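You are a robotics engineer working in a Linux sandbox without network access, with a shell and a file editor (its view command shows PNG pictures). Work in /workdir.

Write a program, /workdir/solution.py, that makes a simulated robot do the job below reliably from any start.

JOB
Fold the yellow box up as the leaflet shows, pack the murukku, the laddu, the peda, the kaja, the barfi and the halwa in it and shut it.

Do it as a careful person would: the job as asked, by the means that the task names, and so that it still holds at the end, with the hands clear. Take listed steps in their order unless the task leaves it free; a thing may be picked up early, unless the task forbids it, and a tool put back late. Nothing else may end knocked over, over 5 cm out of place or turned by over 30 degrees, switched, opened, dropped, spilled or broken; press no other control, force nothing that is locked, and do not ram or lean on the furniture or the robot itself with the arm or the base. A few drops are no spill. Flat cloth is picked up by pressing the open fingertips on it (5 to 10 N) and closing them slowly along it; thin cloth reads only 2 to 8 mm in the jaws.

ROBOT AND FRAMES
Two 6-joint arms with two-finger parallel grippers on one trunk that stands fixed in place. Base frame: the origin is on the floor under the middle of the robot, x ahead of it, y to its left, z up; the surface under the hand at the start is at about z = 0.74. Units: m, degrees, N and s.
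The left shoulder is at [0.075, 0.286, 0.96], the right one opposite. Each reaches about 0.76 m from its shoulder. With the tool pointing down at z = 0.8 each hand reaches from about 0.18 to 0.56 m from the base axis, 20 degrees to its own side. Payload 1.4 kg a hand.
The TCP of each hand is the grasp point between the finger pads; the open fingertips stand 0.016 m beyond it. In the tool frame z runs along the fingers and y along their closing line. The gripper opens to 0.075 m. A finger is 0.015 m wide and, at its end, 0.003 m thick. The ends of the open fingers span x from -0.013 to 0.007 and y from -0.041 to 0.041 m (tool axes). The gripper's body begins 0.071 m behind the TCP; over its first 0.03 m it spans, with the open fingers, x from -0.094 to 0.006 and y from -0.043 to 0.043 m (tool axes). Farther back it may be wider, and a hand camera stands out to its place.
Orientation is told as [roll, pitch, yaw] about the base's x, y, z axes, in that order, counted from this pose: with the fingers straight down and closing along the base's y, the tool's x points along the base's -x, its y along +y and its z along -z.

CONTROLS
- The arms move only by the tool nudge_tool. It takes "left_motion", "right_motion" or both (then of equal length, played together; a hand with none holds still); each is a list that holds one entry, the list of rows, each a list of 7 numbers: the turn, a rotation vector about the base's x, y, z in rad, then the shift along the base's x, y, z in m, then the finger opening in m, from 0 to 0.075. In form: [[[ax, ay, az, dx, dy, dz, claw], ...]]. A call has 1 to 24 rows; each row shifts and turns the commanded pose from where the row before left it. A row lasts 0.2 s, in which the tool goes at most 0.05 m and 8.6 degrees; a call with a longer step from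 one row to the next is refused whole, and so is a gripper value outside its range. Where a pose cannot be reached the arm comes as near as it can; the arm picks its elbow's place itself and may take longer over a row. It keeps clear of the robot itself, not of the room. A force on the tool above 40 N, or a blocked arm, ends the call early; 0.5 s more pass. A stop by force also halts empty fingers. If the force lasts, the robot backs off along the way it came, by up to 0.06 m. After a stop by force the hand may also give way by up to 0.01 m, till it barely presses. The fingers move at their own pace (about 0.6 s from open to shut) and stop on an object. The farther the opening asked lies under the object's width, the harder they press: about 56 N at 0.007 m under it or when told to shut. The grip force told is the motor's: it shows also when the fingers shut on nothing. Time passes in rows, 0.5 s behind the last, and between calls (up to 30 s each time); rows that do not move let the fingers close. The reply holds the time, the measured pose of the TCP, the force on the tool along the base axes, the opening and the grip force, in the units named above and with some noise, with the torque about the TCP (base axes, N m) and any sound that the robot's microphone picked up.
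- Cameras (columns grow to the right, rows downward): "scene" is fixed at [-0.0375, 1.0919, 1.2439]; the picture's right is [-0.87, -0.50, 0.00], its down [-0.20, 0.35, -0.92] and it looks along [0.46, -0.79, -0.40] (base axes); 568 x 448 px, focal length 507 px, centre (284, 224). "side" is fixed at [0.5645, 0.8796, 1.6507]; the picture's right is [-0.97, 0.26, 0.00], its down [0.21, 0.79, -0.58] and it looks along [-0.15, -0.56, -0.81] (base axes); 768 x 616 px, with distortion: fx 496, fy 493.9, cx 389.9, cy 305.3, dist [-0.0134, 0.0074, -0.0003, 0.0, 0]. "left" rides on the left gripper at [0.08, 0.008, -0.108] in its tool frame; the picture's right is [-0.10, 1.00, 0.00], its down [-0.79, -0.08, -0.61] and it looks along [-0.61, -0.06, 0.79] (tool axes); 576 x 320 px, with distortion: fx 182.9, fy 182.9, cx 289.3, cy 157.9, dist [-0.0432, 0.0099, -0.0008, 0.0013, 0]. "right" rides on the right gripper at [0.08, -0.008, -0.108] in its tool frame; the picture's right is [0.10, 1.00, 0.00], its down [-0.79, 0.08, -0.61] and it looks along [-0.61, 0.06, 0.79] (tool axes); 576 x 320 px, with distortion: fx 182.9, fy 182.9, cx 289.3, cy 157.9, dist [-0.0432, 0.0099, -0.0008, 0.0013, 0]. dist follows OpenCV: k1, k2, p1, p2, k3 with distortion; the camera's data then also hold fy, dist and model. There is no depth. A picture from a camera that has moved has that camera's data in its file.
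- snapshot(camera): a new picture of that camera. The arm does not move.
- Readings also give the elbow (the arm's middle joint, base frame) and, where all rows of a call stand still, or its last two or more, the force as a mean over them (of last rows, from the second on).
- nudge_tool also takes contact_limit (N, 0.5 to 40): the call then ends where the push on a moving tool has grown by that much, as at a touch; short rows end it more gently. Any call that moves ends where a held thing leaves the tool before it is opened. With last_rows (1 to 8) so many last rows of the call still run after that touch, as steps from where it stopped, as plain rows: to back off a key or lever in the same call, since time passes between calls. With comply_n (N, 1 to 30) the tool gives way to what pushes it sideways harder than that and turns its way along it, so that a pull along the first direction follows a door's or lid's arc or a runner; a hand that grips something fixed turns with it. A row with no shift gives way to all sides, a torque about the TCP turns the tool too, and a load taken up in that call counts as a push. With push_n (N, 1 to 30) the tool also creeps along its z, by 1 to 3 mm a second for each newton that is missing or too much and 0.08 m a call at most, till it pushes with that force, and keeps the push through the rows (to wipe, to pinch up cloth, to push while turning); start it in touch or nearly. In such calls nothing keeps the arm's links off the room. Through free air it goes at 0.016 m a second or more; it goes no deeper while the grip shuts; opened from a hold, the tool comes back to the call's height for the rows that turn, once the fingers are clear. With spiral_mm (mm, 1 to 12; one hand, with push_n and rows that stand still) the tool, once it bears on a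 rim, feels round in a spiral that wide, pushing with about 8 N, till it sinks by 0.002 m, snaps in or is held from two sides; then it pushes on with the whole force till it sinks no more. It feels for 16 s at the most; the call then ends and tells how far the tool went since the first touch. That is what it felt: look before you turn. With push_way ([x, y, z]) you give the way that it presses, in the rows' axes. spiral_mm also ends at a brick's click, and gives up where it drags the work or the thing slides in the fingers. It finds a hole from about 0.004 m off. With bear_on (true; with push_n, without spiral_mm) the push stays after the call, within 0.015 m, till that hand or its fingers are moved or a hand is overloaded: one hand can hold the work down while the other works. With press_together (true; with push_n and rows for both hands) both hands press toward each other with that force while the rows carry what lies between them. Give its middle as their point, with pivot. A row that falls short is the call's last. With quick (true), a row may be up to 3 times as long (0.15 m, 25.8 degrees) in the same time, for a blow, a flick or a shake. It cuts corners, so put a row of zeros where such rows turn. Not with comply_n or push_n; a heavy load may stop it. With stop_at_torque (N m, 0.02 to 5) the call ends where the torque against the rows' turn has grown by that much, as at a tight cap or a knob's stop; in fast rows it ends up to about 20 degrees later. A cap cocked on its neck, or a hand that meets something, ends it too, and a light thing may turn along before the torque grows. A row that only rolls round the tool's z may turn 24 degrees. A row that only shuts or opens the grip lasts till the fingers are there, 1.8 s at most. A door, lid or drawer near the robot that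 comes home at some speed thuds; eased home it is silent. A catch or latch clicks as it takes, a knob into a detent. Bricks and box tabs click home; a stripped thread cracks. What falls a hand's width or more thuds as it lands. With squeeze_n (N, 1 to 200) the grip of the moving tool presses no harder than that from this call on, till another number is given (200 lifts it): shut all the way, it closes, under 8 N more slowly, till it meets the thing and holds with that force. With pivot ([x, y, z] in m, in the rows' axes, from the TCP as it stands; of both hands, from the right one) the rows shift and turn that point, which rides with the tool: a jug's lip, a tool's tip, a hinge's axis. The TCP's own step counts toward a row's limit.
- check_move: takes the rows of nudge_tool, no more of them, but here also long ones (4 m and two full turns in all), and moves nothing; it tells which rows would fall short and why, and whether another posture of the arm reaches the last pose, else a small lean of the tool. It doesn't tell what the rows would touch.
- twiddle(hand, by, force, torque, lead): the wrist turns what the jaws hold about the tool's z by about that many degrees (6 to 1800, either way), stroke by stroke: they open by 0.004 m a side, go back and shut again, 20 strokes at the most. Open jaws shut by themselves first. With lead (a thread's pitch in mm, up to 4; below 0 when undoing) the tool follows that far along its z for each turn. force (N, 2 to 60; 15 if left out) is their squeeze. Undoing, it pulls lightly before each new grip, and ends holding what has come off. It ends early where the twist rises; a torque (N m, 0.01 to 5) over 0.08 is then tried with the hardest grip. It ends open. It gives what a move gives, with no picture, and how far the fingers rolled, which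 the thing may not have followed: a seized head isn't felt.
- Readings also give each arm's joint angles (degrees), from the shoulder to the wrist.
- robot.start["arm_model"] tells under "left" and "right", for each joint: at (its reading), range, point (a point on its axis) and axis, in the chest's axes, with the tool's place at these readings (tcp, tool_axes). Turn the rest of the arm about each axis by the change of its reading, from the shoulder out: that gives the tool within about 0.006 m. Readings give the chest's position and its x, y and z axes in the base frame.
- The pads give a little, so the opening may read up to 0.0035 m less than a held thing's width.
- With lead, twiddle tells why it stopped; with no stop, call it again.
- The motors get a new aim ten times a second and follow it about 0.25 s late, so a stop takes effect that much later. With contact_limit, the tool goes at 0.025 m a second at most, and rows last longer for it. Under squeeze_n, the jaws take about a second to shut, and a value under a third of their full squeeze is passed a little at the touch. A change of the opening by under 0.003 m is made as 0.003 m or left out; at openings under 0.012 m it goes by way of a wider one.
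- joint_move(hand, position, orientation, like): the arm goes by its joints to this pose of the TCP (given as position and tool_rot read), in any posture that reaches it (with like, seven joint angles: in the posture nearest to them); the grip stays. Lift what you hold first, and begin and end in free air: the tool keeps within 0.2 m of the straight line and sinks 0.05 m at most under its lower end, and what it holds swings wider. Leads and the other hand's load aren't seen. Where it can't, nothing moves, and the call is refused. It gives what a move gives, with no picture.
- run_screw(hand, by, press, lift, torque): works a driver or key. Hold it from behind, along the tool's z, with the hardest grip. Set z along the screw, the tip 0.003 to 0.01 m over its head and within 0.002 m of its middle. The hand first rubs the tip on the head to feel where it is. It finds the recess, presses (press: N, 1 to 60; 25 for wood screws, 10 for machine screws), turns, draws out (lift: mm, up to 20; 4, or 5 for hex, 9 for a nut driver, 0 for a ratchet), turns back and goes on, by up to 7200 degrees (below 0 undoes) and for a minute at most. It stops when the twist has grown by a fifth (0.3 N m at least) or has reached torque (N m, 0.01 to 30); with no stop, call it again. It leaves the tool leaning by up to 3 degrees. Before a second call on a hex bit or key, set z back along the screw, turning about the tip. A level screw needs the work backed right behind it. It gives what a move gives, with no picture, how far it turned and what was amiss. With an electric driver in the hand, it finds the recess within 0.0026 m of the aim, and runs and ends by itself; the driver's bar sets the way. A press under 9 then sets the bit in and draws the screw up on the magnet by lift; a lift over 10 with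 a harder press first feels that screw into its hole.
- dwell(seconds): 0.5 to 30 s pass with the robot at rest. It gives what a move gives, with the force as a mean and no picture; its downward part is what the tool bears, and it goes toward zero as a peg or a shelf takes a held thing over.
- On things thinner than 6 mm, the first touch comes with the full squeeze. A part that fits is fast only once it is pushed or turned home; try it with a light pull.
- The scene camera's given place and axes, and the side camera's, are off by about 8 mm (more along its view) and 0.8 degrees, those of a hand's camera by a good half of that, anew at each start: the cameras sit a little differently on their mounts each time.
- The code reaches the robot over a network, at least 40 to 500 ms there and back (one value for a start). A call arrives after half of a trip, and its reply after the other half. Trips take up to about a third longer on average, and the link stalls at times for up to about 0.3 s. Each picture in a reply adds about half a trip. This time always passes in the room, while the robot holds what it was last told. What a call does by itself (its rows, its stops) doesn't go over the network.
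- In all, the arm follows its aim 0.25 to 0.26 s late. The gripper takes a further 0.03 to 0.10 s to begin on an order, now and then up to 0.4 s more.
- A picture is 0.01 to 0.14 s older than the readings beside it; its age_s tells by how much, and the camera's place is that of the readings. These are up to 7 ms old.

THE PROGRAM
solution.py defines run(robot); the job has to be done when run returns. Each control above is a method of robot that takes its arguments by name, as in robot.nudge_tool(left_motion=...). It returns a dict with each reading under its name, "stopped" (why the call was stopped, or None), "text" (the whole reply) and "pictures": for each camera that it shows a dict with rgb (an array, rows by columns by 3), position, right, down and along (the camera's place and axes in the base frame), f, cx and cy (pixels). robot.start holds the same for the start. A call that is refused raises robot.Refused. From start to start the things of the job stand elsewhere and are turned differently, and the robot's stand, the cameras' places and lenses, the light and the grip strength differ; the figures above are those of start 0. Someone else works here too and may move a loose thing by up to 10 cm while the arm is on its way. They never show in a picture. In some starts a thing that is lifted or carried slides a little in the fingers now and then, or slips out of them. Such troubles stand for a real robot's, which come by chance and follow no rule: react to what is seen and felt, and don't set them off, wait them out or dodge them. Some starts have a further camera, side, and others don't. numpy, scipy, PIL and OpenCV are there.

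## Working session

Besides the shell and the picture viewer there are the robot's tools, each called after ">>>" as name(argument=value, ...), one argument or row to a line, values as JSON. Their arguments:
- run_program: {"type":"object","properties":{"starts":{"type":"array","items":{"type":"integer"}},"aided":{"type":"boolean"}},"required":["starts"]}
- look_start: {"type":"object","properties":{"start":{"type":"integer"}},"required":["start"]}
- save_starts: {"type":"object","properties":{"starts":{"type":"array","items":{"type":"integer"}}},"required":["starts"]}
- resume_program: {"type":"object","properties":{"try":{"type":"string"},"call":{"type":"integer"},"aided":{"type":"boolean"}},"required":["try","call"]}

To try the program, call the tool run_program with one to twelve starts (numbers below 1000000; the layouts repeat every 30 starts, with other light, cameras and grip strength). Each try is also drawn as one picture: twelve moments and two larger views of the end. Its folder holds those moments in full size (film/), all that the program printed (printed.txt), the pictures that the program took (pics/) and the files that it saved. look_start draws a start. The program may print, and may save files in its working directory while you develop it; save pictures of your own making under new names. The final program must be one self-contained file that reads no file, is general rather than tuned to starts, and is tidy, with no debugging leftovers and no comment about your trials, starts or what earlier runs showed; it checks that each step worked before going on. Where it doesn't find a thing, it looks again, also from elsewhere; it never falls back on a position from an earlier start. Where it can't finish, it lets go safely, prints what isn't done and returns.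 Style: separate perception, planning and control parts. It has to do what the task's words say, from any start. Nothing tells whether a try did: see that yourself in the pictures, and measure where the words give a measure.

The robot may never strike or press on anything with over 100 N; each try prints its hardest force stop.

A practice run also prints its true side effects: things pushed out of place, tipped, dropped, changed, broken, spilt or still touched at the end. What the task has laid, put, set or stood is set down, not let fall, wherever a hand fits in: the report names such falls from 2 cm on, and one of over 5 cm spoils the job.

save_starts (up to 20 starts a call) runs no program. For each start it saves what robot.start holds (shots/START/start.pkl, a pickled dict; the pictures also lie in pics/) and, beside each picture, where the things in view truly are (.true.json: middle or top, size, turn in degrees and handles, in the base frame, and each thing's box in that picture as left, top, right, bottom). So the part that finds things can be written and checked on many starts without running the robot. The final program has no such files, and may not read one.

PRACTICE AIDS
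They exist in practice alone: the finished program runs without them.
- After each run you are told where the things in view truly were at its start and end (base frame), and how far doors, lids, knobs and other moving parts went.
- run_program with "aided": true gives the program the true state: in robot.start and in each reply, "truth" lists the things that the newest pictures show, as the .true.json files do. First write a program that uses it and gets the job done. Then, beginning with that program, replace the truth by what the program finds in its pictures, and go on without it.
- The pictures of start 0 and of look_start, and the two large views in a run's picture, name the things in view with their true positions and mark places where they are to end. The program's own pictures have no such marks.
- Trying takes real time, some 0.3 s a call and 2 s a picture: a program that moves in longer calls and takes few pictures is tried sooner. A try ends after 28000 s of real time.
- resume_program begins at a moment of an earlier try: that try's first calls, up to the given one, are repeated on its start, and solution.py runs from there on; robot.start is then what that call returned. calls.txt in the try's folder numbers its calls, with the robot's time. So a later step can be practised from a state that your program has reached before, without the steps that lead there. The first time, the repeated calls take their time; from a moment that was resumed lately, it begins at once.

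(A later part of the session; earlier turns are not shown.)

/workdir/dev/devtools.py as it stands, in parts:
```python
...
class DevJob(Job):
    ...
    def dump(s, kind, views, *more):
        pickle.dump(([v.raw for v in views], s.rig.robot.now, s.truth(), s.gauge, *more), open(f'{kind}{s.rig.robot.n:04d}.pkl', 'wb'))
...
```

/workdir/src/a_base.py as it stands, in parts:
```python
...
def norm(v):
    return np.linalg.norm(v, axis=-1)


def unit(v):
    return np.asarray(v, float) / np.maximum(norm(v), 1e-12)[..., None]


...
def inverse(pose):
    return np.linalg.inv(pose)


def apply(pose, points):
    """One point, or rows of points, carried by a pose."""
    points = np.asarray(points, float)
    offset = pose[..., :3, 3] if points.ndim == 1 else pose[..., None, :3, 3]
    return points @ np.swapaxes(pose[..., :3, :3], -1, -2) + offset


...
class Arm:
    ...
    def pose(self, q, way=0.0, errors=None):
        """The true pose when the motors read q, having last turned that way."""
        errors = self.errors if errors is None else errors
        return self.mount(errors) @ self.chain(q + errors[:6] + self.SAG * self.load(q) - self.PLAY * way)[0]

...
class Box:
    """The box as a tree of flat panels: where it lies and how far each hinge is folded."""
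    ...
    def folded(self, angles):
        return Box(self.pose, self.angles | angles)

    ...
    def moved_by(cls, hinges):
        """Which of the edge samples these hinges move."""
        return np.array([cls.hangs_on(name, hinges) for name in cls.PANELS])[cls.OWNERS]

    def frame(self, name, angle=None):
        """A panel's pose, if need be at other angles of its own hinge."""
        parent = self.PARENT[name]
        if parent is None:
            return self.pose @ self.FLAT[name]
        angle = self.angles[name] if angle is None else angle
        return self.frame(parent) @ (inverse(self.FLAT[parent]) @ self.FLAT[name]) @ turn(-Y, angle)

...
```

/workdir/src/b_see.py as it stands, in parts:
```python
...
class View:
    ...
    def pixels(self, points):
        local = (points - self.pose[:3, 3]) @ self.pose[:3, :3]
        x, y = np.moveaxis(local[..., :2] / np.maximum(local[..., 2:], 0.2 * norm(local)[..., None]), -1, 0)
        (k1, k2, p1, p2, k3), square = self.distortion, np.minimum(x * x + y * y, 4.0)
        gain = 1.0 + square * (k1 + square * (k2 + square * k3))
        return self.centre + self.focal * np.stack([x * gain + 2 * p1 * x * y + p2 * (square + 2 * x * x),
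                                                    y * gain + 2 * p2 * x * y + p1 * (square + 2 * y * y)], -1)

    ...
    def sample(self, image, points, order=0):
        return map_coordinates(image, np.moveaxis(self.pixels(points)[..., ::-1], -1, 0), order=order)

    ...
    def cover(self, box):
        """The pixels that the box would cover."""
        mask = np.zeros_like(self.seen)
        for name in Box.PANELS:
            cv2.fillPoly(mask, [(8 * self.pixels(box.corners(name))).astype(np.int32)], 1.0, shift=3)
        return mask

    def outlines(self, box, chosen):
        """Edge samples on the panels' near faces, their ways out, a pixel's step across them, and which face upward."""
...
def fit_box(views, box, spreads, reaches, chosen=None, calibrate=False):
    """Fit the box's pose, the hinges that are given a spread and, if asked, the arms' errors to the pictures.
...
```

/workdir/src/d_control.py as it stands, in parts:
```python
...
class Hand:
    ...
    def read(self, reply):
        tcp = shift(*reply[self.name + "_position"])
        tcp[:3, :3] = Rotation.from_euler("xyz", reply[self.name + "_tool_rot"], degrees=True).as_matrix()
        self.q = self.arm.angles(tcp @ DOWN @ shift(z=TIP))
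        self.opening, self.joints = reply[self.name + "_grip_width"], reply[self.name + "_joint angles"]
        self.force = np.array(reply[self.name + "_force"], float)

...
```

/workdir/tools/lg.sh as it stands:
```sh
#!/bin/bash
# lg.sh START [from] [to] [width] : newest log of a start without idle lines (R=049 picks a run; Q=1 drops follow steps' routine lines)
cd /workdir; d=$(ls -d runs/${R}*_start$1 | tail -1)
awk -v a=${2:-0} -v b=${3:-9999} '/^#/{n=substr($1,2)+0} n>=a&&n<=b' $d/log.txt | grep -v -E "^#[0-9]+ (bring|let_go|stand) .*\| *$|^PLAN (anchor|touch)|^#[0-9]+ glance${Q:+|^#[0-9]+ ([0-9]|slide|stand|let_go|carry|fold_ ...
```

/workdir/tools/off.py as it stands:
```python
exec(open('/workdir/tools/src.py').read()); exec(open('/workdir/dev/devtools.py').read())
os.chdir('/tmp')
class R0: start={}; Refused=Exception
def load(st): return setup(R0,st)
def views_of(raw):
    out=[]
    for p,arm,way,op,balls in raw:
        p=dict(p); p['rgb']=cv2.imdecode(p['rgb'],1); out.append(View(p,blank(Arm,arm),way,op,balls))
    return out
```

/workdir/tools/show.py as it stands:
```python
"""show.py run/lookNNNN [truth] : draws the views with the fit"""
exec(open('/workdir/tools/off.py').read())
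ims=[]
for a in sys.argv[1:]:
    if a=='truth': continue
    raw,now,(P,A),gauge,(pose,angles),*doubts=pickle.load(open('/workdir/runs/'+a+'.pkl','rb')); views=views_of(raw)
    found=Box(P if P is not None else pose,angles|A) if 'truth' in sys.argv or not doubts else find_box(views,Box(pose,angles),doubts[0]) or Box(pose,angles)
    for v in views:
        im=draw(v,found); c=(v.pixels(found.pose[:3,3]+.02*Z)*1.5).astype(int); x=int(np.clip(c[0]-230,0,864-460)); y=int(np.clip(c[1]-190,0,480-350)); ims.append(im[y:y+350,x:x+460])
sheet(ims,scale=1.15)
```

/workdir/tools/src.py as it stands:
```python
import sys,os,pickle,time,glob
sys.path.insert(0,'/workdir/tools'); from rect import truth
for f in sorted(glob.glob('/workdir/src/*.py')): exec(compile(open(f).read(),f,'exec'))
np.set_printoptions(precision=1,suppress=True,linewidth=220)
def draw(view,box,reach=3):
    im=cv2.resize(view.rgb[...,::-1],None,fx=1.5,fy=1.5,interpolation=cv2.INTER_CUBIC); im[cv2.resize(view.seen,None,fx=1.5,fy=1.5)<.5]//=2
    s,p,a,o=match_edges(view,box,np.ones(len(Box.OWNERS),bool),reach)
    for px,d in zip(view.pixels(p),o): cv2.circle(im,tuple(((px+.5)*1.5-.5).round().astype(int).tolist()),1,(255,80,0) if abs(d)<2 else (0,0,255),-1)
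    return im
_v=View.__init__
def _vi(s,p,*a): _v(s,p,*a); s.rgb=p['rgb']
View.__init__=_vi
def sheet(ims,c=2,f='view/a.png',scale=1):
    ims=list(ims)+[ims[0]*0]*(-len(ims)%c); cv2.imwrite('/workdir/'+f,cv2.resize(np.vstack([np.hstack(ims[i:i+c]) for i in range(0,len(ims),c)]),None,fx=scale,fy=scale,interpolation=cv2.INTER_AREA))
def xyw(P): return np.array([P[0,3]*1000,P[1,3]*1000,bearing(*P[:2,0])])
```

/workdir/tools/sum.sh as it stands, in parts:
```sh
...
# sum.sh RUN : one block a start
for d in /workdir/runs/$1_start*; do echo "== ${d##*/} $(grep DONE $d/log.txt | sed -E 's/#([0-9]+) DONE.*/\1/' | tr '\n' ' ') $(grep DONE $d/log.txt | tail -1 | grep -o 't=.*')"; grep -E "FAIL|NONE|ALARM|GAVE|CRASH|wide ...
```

View /workdir/view/a.png

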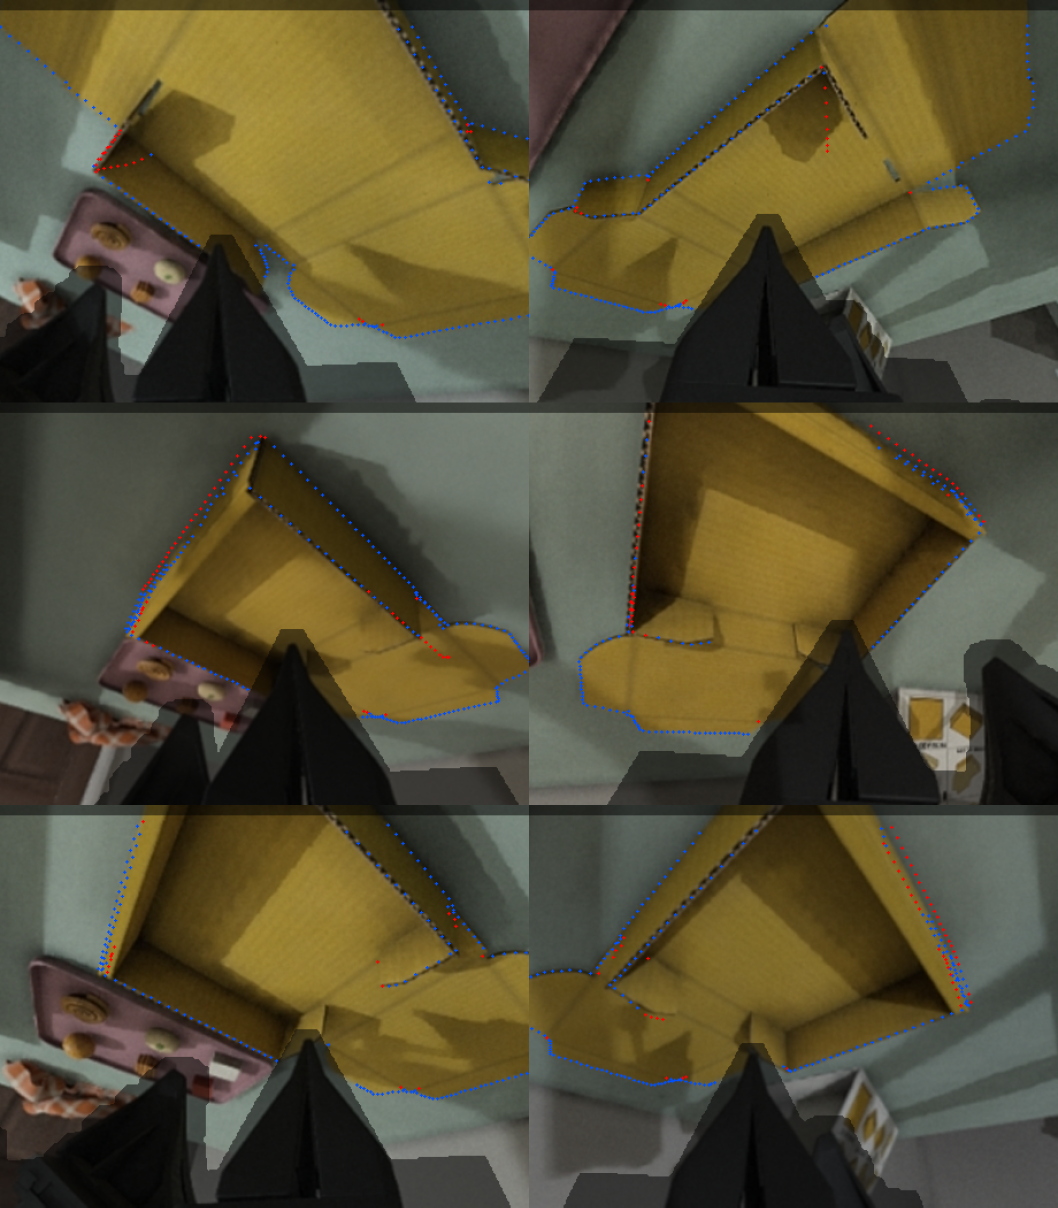

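```bash
cd /workdir; cat > tools/terms.py <<'E'
"""terms.py : per saved look and doubt, the terms of each hypothesis -> /tmp/terms.pkl"""
import os; os.environ["OMP_NUM_THREADS"]=os.environ["OPENBLAS_NUM_THREADS"]="1"
exec(open('/workdir/tools/off.py').read())
def hidden_by(box,points,eye,own):
    hid=np.zeros(len(points),bool)
    for k,name in enumerate(Box.PANELS):
        near,far=(apply(inverse(box.frame(name)),e) for e in (eye,points))
        cr=(near+(far-near)*(abs(near[2])/(abs(near[2])+np.abs(far[:,2:]))))[:,:2]
        hid|=(own!=k)&(near[2]*far[:,2]<0)&(np.abs(far[:,2])>.002)&((cr>Box.OUTLINE[name].min(0))&(cr<Box.OUTLINE[name].max(0))).all(1)
    return hid
def one(f):
    raw,now,(P,A),gauge,(pose,angles),doubts=pickle.load(open(f,'rb'))
    if not doubts or P is None: return []
    views=views_of(raw); doubted=[n for d in doubts for n in d]
    box=fit_box(views,Box(P,angles|A),{},(8,5,3),~Box.moved_by(doubted))[0]; out=[]
    disc=cv2.getStructuringElement(cv2.MORPH_ELLIPSE,(9,9))
    for v in views:
        v.closed=cv2.morphologyEx(v.yellow,cv2.MORPH_CLOSE,disc)*v.seen
        L=np.log(np.maximum(v.chroma,4.0)); v.gx=cv2.Sobel(L,cv2.CV_32F,1,0)/8*v.seen; v.gy=cv2.Sobel(L,cv2.CV_32F,0,1)/8*v.seen
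        v.g3=cv2.dilate(v.grooves,np.ones((3,3),np.uint8)); v.g5=cv2.dilate(v.grooves,np.ones((5,5),np.uint8))
    for d in doubts:
        if not all(n in A for n in d): continue
        tell=Box.moved_by(d)&(Box.SAMPLES[:,1]>0.01); rows=list(zip(*d.values())); T=collections.defaultdict(lambda:np.zeros(len(rows)))
        for k,row in enumerate(rows):
            b=box.folded(dict(zip(d,row)))
            for v in views:
                cov=v.cover(b); T['area'][k]+=np.vdot(v.yellow,cov); T['carea'][k]+=np.vdot(v.closed,cov)
                faces,mid,outw,across,rims=v.outlines(b,tell); vis=~hidden_by(b,mid,v.pose[:3,3],Box.OWNERS[tell])
                outer=v.sample(cov,faces+4*across)==0
                for s,g in ((2.,v.g3),(5.,v.g5)):
                    ip=faces-s*norm(across)[:,None]*outw; ins=v.sample(v.yellow,ip); cins=v.sample(v.closed,ip)
                    sh=(ins>0)&(v.sample(v.yellow,faces+(s+1)*across)<0); r=rims*np.clip(v.sample(g,mid)/.3,0,1.5)
                    T['old'][k]+=(np.maximum(sh,r)-(ins<0)).sum(); T['sh'][k]+=sh.sum(); T['no'][k]+=(ins<0).sum(); T['cno'][k]+=(cins<0).sum()
                    T['rim%d'%s][k]+=(r*vis).sum()
                n=unit(v.pixels(faces+across)-v.pixels(faces)); pts=faces[:,None]+np.array([-1.5,-.5,.5,1.5])[:,None]*across[:,None]
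                gx,gy=v.sample(v.gx,pts,1),v.sample(v.gy,pts,1); gn=(np.abs(gx*n[:,:1]+gy*n[:,1:])-np.abs(gx*n[:,1:]-gy*n[:,:1])).max(1)
                inner=vis&~outer&(v.sample(v.closed,faces+4*across)>0)&(v.sample(v.closed,faces-4*across)>0)
                T['grad'][k]+=(inner*np.clip(gn/.05,0,1)).sum(); T['ninner'][k]+=inner.sum(); T['nrim'][k]+=(rims*vis*v.sample(v.seen,mid)).sum()
        out.append((f[14:-4],list(d),np.array(rows),[A[n] for n in d],dict(T)))
    return out
if __name__=='__main__':
    import multiprocessing as mp
    fs=[f for p in sys.argv[1:] for f in sorted(glob.glob('/workdir/runs/'+p+'*/look*.pkl'))]; cv2.setNumThreads(0)
    with mp.Pool(2) as pool: R=sum(pool.map(one,fs,4),[])
    pickle.dump(R,open('/tmp/terms.pkl','wb')); print(len(fs),len(R))
E
time python3 tools/terms.py 065 066
```

```text
393 594
real	3m3.256s
user	5m44.878s
sys	0m1.576s
```

```bash
cd /workdir; R=066 tools/lg.sh 12 540 585 190 | sed -E 's/ F [-0-9,]+//g' | head -50; echo; R=066 tools/lg.sh 15 784 806 190 | sed -E 's/ F [-0-9,]+//g'; echo;  R=066 tools/lg.sh 4 574 630 190 | sed -E 's/ F [-0-9,]+//g'
```

```text
#542 SWEETS mur 4.0 e -3,-6 kaj 3.3 e 3,-7,-6 ped 0.8 e 1,2 lad 1.8 e -9,-2
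#542 DONE pack the sweets t=1099 real=1311 cpu=131
PLAN lower the lid l9:0.55 r10:0.54 gap 72
#546 1 s5.5 l 174,123,127 e 0,2,0 r 175,-125,126 e 0,-4,-1
#547 2 s5.5 l 167,103,132 e 1,-3,0 r 167,-104,132 e 2,1,0 | 348,-6,-5 lw=82 rw=82
#548 3 s5.5 l 166,94,132 e -1,-4,1 r 166,-94,132 e 1,2,2 | 348,-5,-5 bw=40 lw=99 l=16 rw=96
#549 3 s4.8 l 166,94,132 e -2,-5,1 r 166,-94,132 e 1,2,2
#550 7 s4.0 l 104,94,150 e -1,-2,-5 r 104,-94,150 e 0,1,-3 | lw=95 l=26 rw=93
#551 10 s3.6 l 55,94,145 e -1,0,-8 r 55,-94,145 e 0,-3,-5 | lw=91 l=28 rw=89
#552 13 s3.9 l 11,94,124 e 1,1,-5 r 11,-94,124 e 4,-3,-2 | 341,-3,-4 lw=90 l=31 rw=87
#553 15 s4.4 l -8,94,103 e 4,1,-2 r -8,-94,103 e 7,-2,0 | 337,-3,-5 lw=92 l=40 rw=86
#554 18 s4.7 l -21,94,66 e 14,-6,18 r -21,-94,66 e 11,-1,6 | 335,-2,-5 lw=103 rw=87
#555 lower_lid l -21,119,116 e 2,1,-2 r -21,-119,116 e 3,0,0 | 331,-4,-5 rbe=92 rs=91 rw=53
#557 bring r -32,-58,159 e 4,-1,1 | lw=57
#559 LOOK wide 246/388 322,-2,-5 e -3,0,0 bw=33 l=18 tf=62 lbe=87(-5) lw=89(+33) rw=89
PLAN lower the lid l9:0.49 r9:0.50 gap 68
#560 bring l 176,116,166 e 1,-1,1 | lw=56 l=17
#561 bring r 176,-116,166 e 1,1,2 | bw=38
#563 ALARM 167,16,17 true -3,0,0
#563 FAIL the box is not where it was
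#564 retreat l 178,115,167 e 2,-1,1 r 178,-116,168 e 2,0,2
#565 retreat l 143,123,215 e 3,2,0
#566 retreat r 142,-123,215 e 4,-2,0
#570 LOOK 288/444 322,-1,-5 e -3,0,0 rbe=85(-7)
PLAN lower the lid l9:0.39 r3:0.31 gap 77
#575 1 s5.5 l 170,98,130 e 0,3,-1 r 170,-98,130 e 1,-3,1 | bw=32 rw=52
#576 2 s5.5 l 170,96,130 e 0,-16,5 r 170,-96,130 e 3,16,7
#577 3 s5.5 l 170,94,130 e 0,-38,12 r 170,-94,130 e 1,35,12
#578 3 s3.0 l 170,94,130 e 4,-19,9 r 170,-94,130 e 2,16,6
#579 7 s3.0 l 106,94,150 e -5,-16,-2 r 106,-94,150 e -2,14,1
#580 10 s3.0 l 57,94,145 e -4,-13,-3 r 57,-94,145 e 1,10,1
#581 13 s3.0 l 11,94,125 e -1,-11,0 r 11,-94,125 e 1,8,0
#582 15 s3.0 l -8,94,103 e 2,-8,1 r -8,-94,103 e 3,6,-1
#583 18 s3.0 l -21,94,66 e 3,-7,0 r -21,-94,66 e 5,7,3
#584 lower_lid l -21,119,116 e 2,-1,-2 r -21,-119,116 e 1,0,-1

#784 SWEETS bar 0.7 e -1,2,1 lad 1.8 e -2,-4
#784 DONE pack the sweets t=1678 real=1891 cpu=184
PLAN lower the lid l9:0.55 r9:0.56 gap 74
#788 1 s5.5 l 176,124,126 e -4,5,-1 r 176,-123,126 e -2,-5,-4
#789 2 s5.5 l 169,103,131 e -3,0,0 r 169,-103,131 e 0,1,-5 | bw=36 lw=81 l=19 rw=83
#790 3 s5.5 l 168,94,132 e -3,-4,1 r 168,-94,132 e -1,1,-3 | 342,-7,-1 bw=38 lw=100 l=17 rw=95
#791 3 s4.9 l 168,94,132 e -4,-4,1 r 168,-94,132 e -1,2,-3
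#792 7 s4.2 l 105,94,150 e -6,-3,-3 r 105,-94,150 e 0,2,-7 | 341,-6,-1 lbe=89 lw=98 l=24 rw=94
#793 10 s3.7 l 56,94,145 e -4,1,-5 r 56,-94,145 e 0,-1,-7 | 337,-6,-2 lw=94 l=27 rw=88
#794 13 s3.9 l 11,94,124 e -1,3,-3 r 11,-94,124 e 2,0,-3 | 330,-6,-2 lbe=90 l=31
#795 15 s4.3 l -8,94,103 e 1,2,0 r -8,-94,103 e 3,0,-2 | 328,-6,-2 l=40 rs=92
#796 18 s4.6 l -21,94,66 e 11,-6,22 r -21,-94,66 e 7,-3,9 | 327,-8,-2 lw=102 rw=87
#797 lower_lid l -21,119,116 e -1,1,-1 r -21,-119,116 e 0,-2,-4 | 322,-8,-2 lbe=89 ls=91 lw=57 rs=90 rw=55
#801 LOOK wide 194/469
#802 bring l -27,53,216 e -2,1,1 | l=21
#805 LOOK wide 343/578 318,-5,-2 e -4,-1,-1 bw=90 l=88 tf=90(+28) lw=89(+32) rw=89(+34)
#805 DONE lower the lid t=1719 real=1953 cpu=188
#805 DONE tuck the flap in t=1719 real=1953 cpu=188
PLAN press the lid l45:0.97 r59:0.94 gap 31

#574 SWEETS lad 1.8 e -5,-7
#574 DONE pack the sweets t=1235 real=1390 cpu=115
PLAN lower the lid l10:0.57 r9:0.53 gap 70
#578 1 s5.5 l 177,123,124 e 4,4,2 r 179,-124,123 e -1,-1,2
#579 2 s5.5 l 171,103,128 e 4,-3,0 r 171,-104,128 e -1,3,4 | 343,146,-2 bw=34 lw=84 rw=82
#580 3 s5.5 l 170,94,129 e 4,-3,0 r 170,-94,129 e -3,4,4 | 342,145,-3 lw=96 rw=102
#581 3 s4.7 l 170,94,129 e 4,-3,0 r 170,-94,129 e -4,5,4
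#582 7 s3.7 l 106,94,149 e 3,1,-4 r 106,-94,149 e -2,1,-3 | 341,144,-2 lw=88 l=30 rw=97
#583 10 s3.7 l 57,94,145 e 1,1,-5 r 57,-94,145 e -4,-1,-8 | l=33 rw=92
#584 13 s4.0 l 11,94,124 e 2,3,-3 r 11,-94,124 e -2,0,-8 | 335,145,-2 lw=87 l=35 rw=93
#585 15 s4.4 l -8,94,103 e 6,2,-1 r -8,-94,103 e 3,1,-3 | 332,145,-2 lw=88 l=40 rw=96
#586 18 s4.4 l -21,94,66 e 9,2,6 r -21,-94,66 e 12,11,23 | 331,147,-2 rw=104
#587 lower_lid l -21,119,116 e 2,3,-1 r -21,-119,116 e -2,1,0 | 330,147,-2 ls=90 lw=56 rs=90
#591 LOOK 305/471 326,148,-1 e -3,0,0 bw=14 l=3 tf=63 lw=86 rw=89
PLAN lower the lid l9:0.52 r9:0.45 gap 58
#592 bring l 230,119,106 e 0,-4,1 | 339,155,3 lw=54 l=14
#593 bring r 230,-117,106 e 0,1,1 | bw=25 rw=59
#595 ALARM 173,0,0 true -13,-7,-5
#595 FAIL the box is not where it was
#596 retreat l 232,115,108 e 3,0,1 r 230,-116,108 e 2,-1,0
#597 retreat l 196,123,155 e 1,0,-1 | bw=28
#598 retreat r 194,-122,155 e 0,-1,0
#602 LOOK 310/432 334,155,4 e -4,0,0 rbe=91(-5)
PLAN lower the lid l9:0.37 r10:0.19 gap 55
#603 bring l 237,120,87 e 0,1,-3 | 350,164,7 lw=50 l=12
#604 bring r 237,-117,87 e -1,1,1 | bw=16
#607 1 s5.5 l 237,102,47 e 5,3,6 r 237,-99,47 e 1,-1,5 | bw=9 l=13
#608 2 s5.5 l 237,97,47 e 2,-16,6 r 237,-96,47 e -1,15,8 | 346,169,10 bw=8 l=14 rw=64
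#609 3 s5.5 l 237,94,47 e 1,-38,11 r 237,-94,47 e -9,38,14 | 340,178,13 bw=9 l=15 rw=70
#610 3 s3.0 l 237,94,47 e 6,-16,10 r 237,-94,47 e -8,22,1 | 340,179,13 bw=8 rw=59
#611 7 s3.0 l 180,94,124 e 0,-13,0 r 180,-94,124 e -2,23,6
#612 10 s3.0 l 114,94,149 e -3,-11,0 r 114,-94,149 e -7,18,-1
#613 13 s3.0 l 43,94,141 e -3,-9,0 r 43,-94,141 e -5,14,-2
#614 15 s3.0 l 2,94,118 e 0,-6,1 r 2,-94,118 e -3,12,0
#615 18 s3.0 l -21,94,66 e -1,-6,1 r -21,-94,66 e 1,12,6
#616 lower_lid l -21,119,116 e 3,3,0 r -21,-119,116 e -2,2,1
#620 LOOK 323/508 335,179,13 e -4,0,0 bw=90 l=89 tf=90 lw=89 rw=89
#620 DONE lower the lid t=1326 real=1509 cpu=124
#620 DONE tuck the flap in t=1326 real=1509 cpu=124
PLAN press the lid l53:0.97 r49:1.00 gap 36
#625 press_lid l -50,75,113 e 3,3,1 r -50,-75,113 e -2,4,0
#629 LOOK 269/456 335,178,13 e -4,-1,0 bw=90 l=89 tf=90 lbe=94(-4) lw=89 rw=89
#629 DONE press the lid home t=1348 real=1527 cpu=126
```

```bash
cd /workdir; for s in 3 5 7 11 13; do echo == $s; grep -E "^#[0-9]+ (3|10|13|15|18) s[0-9]" runs/066_start$s/log.txt | sed -E 's/ F [-0-9,]+//g; s/ [lr] [-0-9,]+ e / /g' | tail -5; grep -A8 -E "^#[0-9]+ 18 s" runs/066_start$s/log.txt | grep LOOK; done; cat > /tmp/w.py <<'E'
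import pickle,numpy as np,itertools
R=pickle.load(open('/tmp/terms.pkl','rb'))
def kind(n): return 'ear' if 'ear' in n[0] else 'side' if 'side' in n[0] else 'wing' if 'wing' in n[0] else n[0]+str(len(n))
def ev(w,show=False):
    bad={}; marg=[]
    for f,n,rows,A,T in R:
        s=sum(T[k]*v for k,v in w.items()); err=np.abs(np.cumsum(rows-A,1)).max(1); ok=err<=err.min()+7
        if ok.all(): continue
        m=s[ok].max()-s[~ok].max(); marg.append((m,kind(n)))
        if m<=0:
            bad[kind(n)]=bad.get(kind(n),0)+1
            if show: print('  ',f,n,rows[s.argmax()].round(),np.round(A),round(m,1))
    return sum(bad.values()),bad
if __name__=='__main__':
  print('old',ev({'old':1,'area':1/60}))
  res=[]
  for a,ca,no,cno,r2,r5,g,ni,nr in itertools.product((0,),(1/120,1/60,1/30,1/15),(0,),(0,.5,1),(1,),(0,.5,1),(0,.5,1,2),(0,-.2,-.4),(0,-.3,-.6)):
    w=dict(area=a,carea=ca,no=-no,cno=-cno,rim2=r2,rim5=r5,grad=g,ninner=ni*g,nrim=nr); res.append((ev(w),{k:round(v,3) for k,v in w.items() if v}))
  res.sort(key=lambda r:r[0][0])
  for r in res[:6]: print(r)
  print([r for r in res if 'grad' not in r[1]][:3])
  ev(res[0][1],True)
E
time python3 /tmp/w.py
```

```text
== 3
#465 3 s4.2 -1,-6,2 -2,7,0 | 
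#467 10 s3.1 -3,-1,-4 -1,-3,-8 | 330,152,-2 l=22 rw=90
#468 13 s3.3 -1,-1,-2 -1,-5,-7 | 317,152,-3 lbe=90 l=26 rw=89
#469 15 s3.8 -1,-3,0 -1,-5,-5 | 311,152,-3 lw=89 l=40
#470 18 s4.0 -1,-5,1 -2,-2,-2 | 310,151,-3 lw=92 l=57 rw=93
#475 LOOK 340/448 317,152,-3 e -2,0,-1 bw=90 l=57(+1) tf=65(+3) lw=89(-1) rw=89(-1)
== 5
#464 3 s5.1 2,-3,3 -1,1,1 | 
#466 10 s4.4 -1,-1,-2 -3,-3,-5 | lbe=89 lw=96 l=27 rbe=89 rw=93
#467 13 s4.6 2,-1,-2 -2,-3,-6 | 339,108,-6 lbe=90 lw=95 l=30 rbe=90
#468 15 s4.9 1,-2,-1 0,-2,-1 | 332,108,-6 lw=96 l=42 rw=94
#469 18 s5.0 1,-1,0 1,-1,1 | lw=97 l=65 rw=95
#474 LOOK 338/411 330,107,-6 e -2,0,-1 bw=90 l=67(+1) tf=64(+2) lw=89(-1) rw=89(-1)
== 7
#574 3 s4.7 1,-5,2 -4,3,4 | 
#576 10 s3.4 1,0,-3 -3,-2,-5 | 335,140,-2 lw=91 l=30 rbe=89 rw=93
#577 13 s3.6 4,-1,-2 -1,-5,-5 | 332,138,-2 lbe=90 l=34 rbe=90 rw=91
#578 15 s4.0 1,-2,-1 -1,-4,-4 | 328,138,-1 l=45 rw=92
#579 18 s4.3 2,-2,1 0,-3,0 | lw=92 l=64 rw=93
#584 LOOK 352/445 324,137,-1 e -2,0,0 bw=90 l=65(+1) tf=67(+4) lw=89(-1) rw=89(-0)
== 11
#521 3 s4.9 4,-3,0 -2,4,4 | rw=104
#523 10 s3.4 3,0,-5 -5,0,-1 | 354,106,0 lbe=89 lw=91 l=34 rbe=89 rw=97
#524 13 s3.4 5,0,-3 -3,-2,-2 | lbe=90 lw=90 rbe=90 rw=95
#525 15 s3.6 5,1,-2 0,-1,0 | 353,106,0 l=43
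#526 18 s3.9 3,0,-2 1,0,1 | lw=92 l=62 rw=96
#531 LOOK 336/418 348,108,0 e -2,0,0 bw=90 l=63(+1) tf=67(+3) lw=89(-1) rw=89(-1)
== 13
#527 3 s4.7 0,-5,4 2,3,2 | 
#529 10 s3.4 0,1,-6 1,-3,-4 | lw=95 l=32 rw=91
#530 13 s3.9 1,2,-4 4,-2,-2 | 332,-3,-1 lbe=90 lw=94 l=33 rw=90
#531 15 s4.4 1,0,-3 3,-1,0 | 328,-3,-1 l=46
#532 18 s4.6 3,0,0 4,0,1 | lw=95 l=66 rw=93
#537 LOOK 320/373 335,-8,-2 e 0,0,0 bw=90 l=68(+1) tf=60(-2) lw=89(-1) rw=89(-1)
old (44, {'ear': 16, 'wing': 16, 'tuck flap1': 2, 'side': 1, 'front wall3': 9})
((19, {'front wall3': 12, 'tuck flap1': 1, 'wing': 6}), {'carea': 0.017, 'rim2': 1, 'grad': 0.5})
((19, {'front wall3': 12, 'tuck flap1': 1, 'wing': 6}), {'carea': 0.017, 'rim2': 1, 'grad': 0.5, 'nrim': -0.3})
((19, {'front wall3': 12, 'tuck flap1': 1, 'wing': 6}), {'carea': 0.017, 'rim2': 1, 'grad': 0.5, 'nrim': -0.6})
((19, {'front wall3': 12, 'tuck flap1': 1, 'wing': 6}), {'carea': 0.017, 'rim2': 1, 'grad': 0.5, 'ninner': -0.1})
((19, {'front wall3': 12, 'tuck flap1': 1, 'wing': 6}), {'carea': 0.017, 'rim2': 1, 'grad': 0.5, 'ninner': -0.1, 'nrim': -0.3})
((19, {'front wall3': 12, 'tuck flap1': 1, 'wing': 6}), {'carea': 0.017, 'rim2': 1, 'grad': 0.5, 'ninner': -0.1, 'nrim': -0.6})
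[((30, {'wing': 14, 'tuck flap1': 2, 'front wall3': 12, 'side': 1, 'ear': 1}), {'carea': 0.033, 'cno': -0.5, 'rim2': 1, 'nrim': -0.6}), ((30, {'wing': 14, 'tuck flap1': 2, 'front wall3': 12, 'side': 1, 'ear': 1}), {'carea': 0.033, 'cno': -0.5, 'rim2': 1, 'nrim': -0.6}), ((30, {'wing': 14, 'tuck flap1': 2, 'front wall3': 12, 'side': 1, 'ear': 1}), {'carea': 0.033, 'cno': -0.5, 'rim2': 1, 'nrim': -0.6})]
   065_start1/look0450 ['front wall', 'wall top', 'inner wall'] [ 90.  45. 100.] [90. 84. 96.] -25.0
   065_start2/look0641 ['tuck flap'] [90.] [90.] 0.0
   066_start12/look0559 ['left wing'] [89.] [57.] -17.2
   066_start12/look0606 ['left wing'] [89.] [57.] -18.2
   066_start15/look0486 ['front wall', 'wall top', 'inner wall'] [45. 60.  0.] [44. 50. 12.] -1.2
   066_start15/look0508 ['front wall', 'wall top', 'inner wall'] [50. 30. 40.] [52. 50. 15.] -0.2
   066_start15/look0529 ['front wall', 'wall top', 'inner wall'] [50. 30. 40.] [52. 50. 15.] -0.4
   066_start15/look0571 ['front wall', 'wall top', 'inner wall'] [50. 30. 40.] [52. 50. 18.] -2.8
   066_start15/look0602 ['front wall', 'wall top', 'inner wall'] [50. 75.  0.] [52. 50. 22.] -0.8
   066_start15/look0805 ['left wing'] [89.] [57.] -26.6
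   066_start15/look0805 ['right wing'] [89.] [55.] -24.2
   066_start15/look0832 ['right wing'] [89.] [55.] -24.9
   066_start15/look0841 ['right wing'] [89.] [55.] -32.3
   066_start5/look0335 ['front wall', 'wall top', 'inner wall'] [ 90.  45. 100.] [90. 81. 98.] -18.5
   066_start7/look0441 ['front wall', 'wall top', 'inner wall'] [ 90.  45. 100.] [90. 83. 96.] -26.3
   066_start8/look0349 ['front wall', 'wall top', 'inner wall'] [25.  0. 60.] [27. 48.  2.] -1.5
   066_start8/look0380 ['front wall', 'wall top', 'inner wall'] [80. 15.  0.] [62. 42.  2.] -14.6
   066_start8/look0384 ['front wall', 'wall top', 'inner wall'] [70.  0.  0.] [36. 45.  3.] -24.0
   066_start8/look0388 ['front wall', 'wall top', 'inner wall'] [55. 45. 20.] [30. 45.  3.] -29.4
real	0m19.678s
user	0m19.735s
sys	0m0.016s
```

```bash
cd /workdir; python3 tools/show.py 066_start12/look0559 066_start15/look0805 066_start4/look0620; cat > /tmp/w2.py <<'E'
exec(open('/tmp/w.py').read().split("if __name__")[0])
def margins(w):
    out=[]
    for f,n,rows,A,T in R:
        if kind(n) not in('ear','side'): continue
        s=sum(T[k]*v for k,v in w.items()); err=np.abs(np.cumsum(rows-A,1)).max(1); ok=err<=err.min()+7
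        out.append(s[ok].max()-s[~ok].max())
    return np.sort(out)[[0,1,2,3,5,8,15]].round(1)
for w in ({'carea':1/60,'rim2':1,'grad':.5},{'carea':1/60,'rim2':1,'grad':1},{'area':1/60,'rim2':1,'grad':.5},{'area':1/60,'rim2':1,'grad':1},{'area':1/60,'grad':1},{'area':1/40,'rim2':1,'grad':1,'ninner':-.3},{'area':1/60,'rim2':1,'grad':1,'ninner':-.3,'nrim':-.3},{'area':1/30,'rim2':1,'grad':1}):
    print(w,ev(w),margins(w))
E
python3 /tmp/w2.py
```

```text
{'carea': 0.016666666666666666, 'rim2': 1, 'grad': 0.5} (19, {'front wall3': 12, 'tuck flap1': 1, 'wing': 6}) [0.6 0.7 0.7 0.8 0.8 1.1 1.6]
{'carea': 0.016666666666666666, 'rim2': 1, 'grad': 1} (21, {'front wall3': 12, 'tuck flap1': 1, 'wing': 8}) [0.5 1.  1.  1.1 1.1 1.4 1.9]
{'area': 0.016666666666666666, 'rim2': 1, 'grad': 0.5} (19, {'front wall3': 12, 'tuck flap1': 1, 'wing': 6}) [0.7 0.7 1.1 1.2 1.4 1.6 2. ]
{'area': 0.016666666666666666, 'rim2': 1, 'grad': 1} (21, {'front wall3': 12, 'tuck flap1': 1, 'wing': 8}) [0.5 1.  1.1 1.2 1.6 1.9 2.1]
{'area': 0.016666666666666666, 'grad': 1} (25, {'front wall3': 12, 'tuck flap1': 1, 'wing': 8, 'side': 3, 'ear': 1}) [-5.2 -2.9 -1.9 -0.5  0.2  1.1  1.3]
{'area': 0.025, 'rim2': 1, 'grad': 1, 'ninner': -0.3} (20, {'front wall3': 13, 'tuck flap1': 1, 'wing': 6}) [0.8 1.2 1.5 1.8 2.3 2.4 3. ]
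{'area': 0.016666666666666666, 'rim2': 1, 'grad': 1, 'ninner': -0.3, 'nrim': -0.3} (20, {'front wall3': 13, 'tuck flap1': 1, 'wing': 6}) [0.8 0.8 1.4 1.6 1.6 1.9 2.4]
{'area': 0.03333333333333333, 'rim2': 1, 'grad': 1} (19, {'front wall3': 12, 'tuck flap1': 1, 'wing': 6}) [0.5 1.3 2.1 2.4 2.4 2.9 3.5]
```

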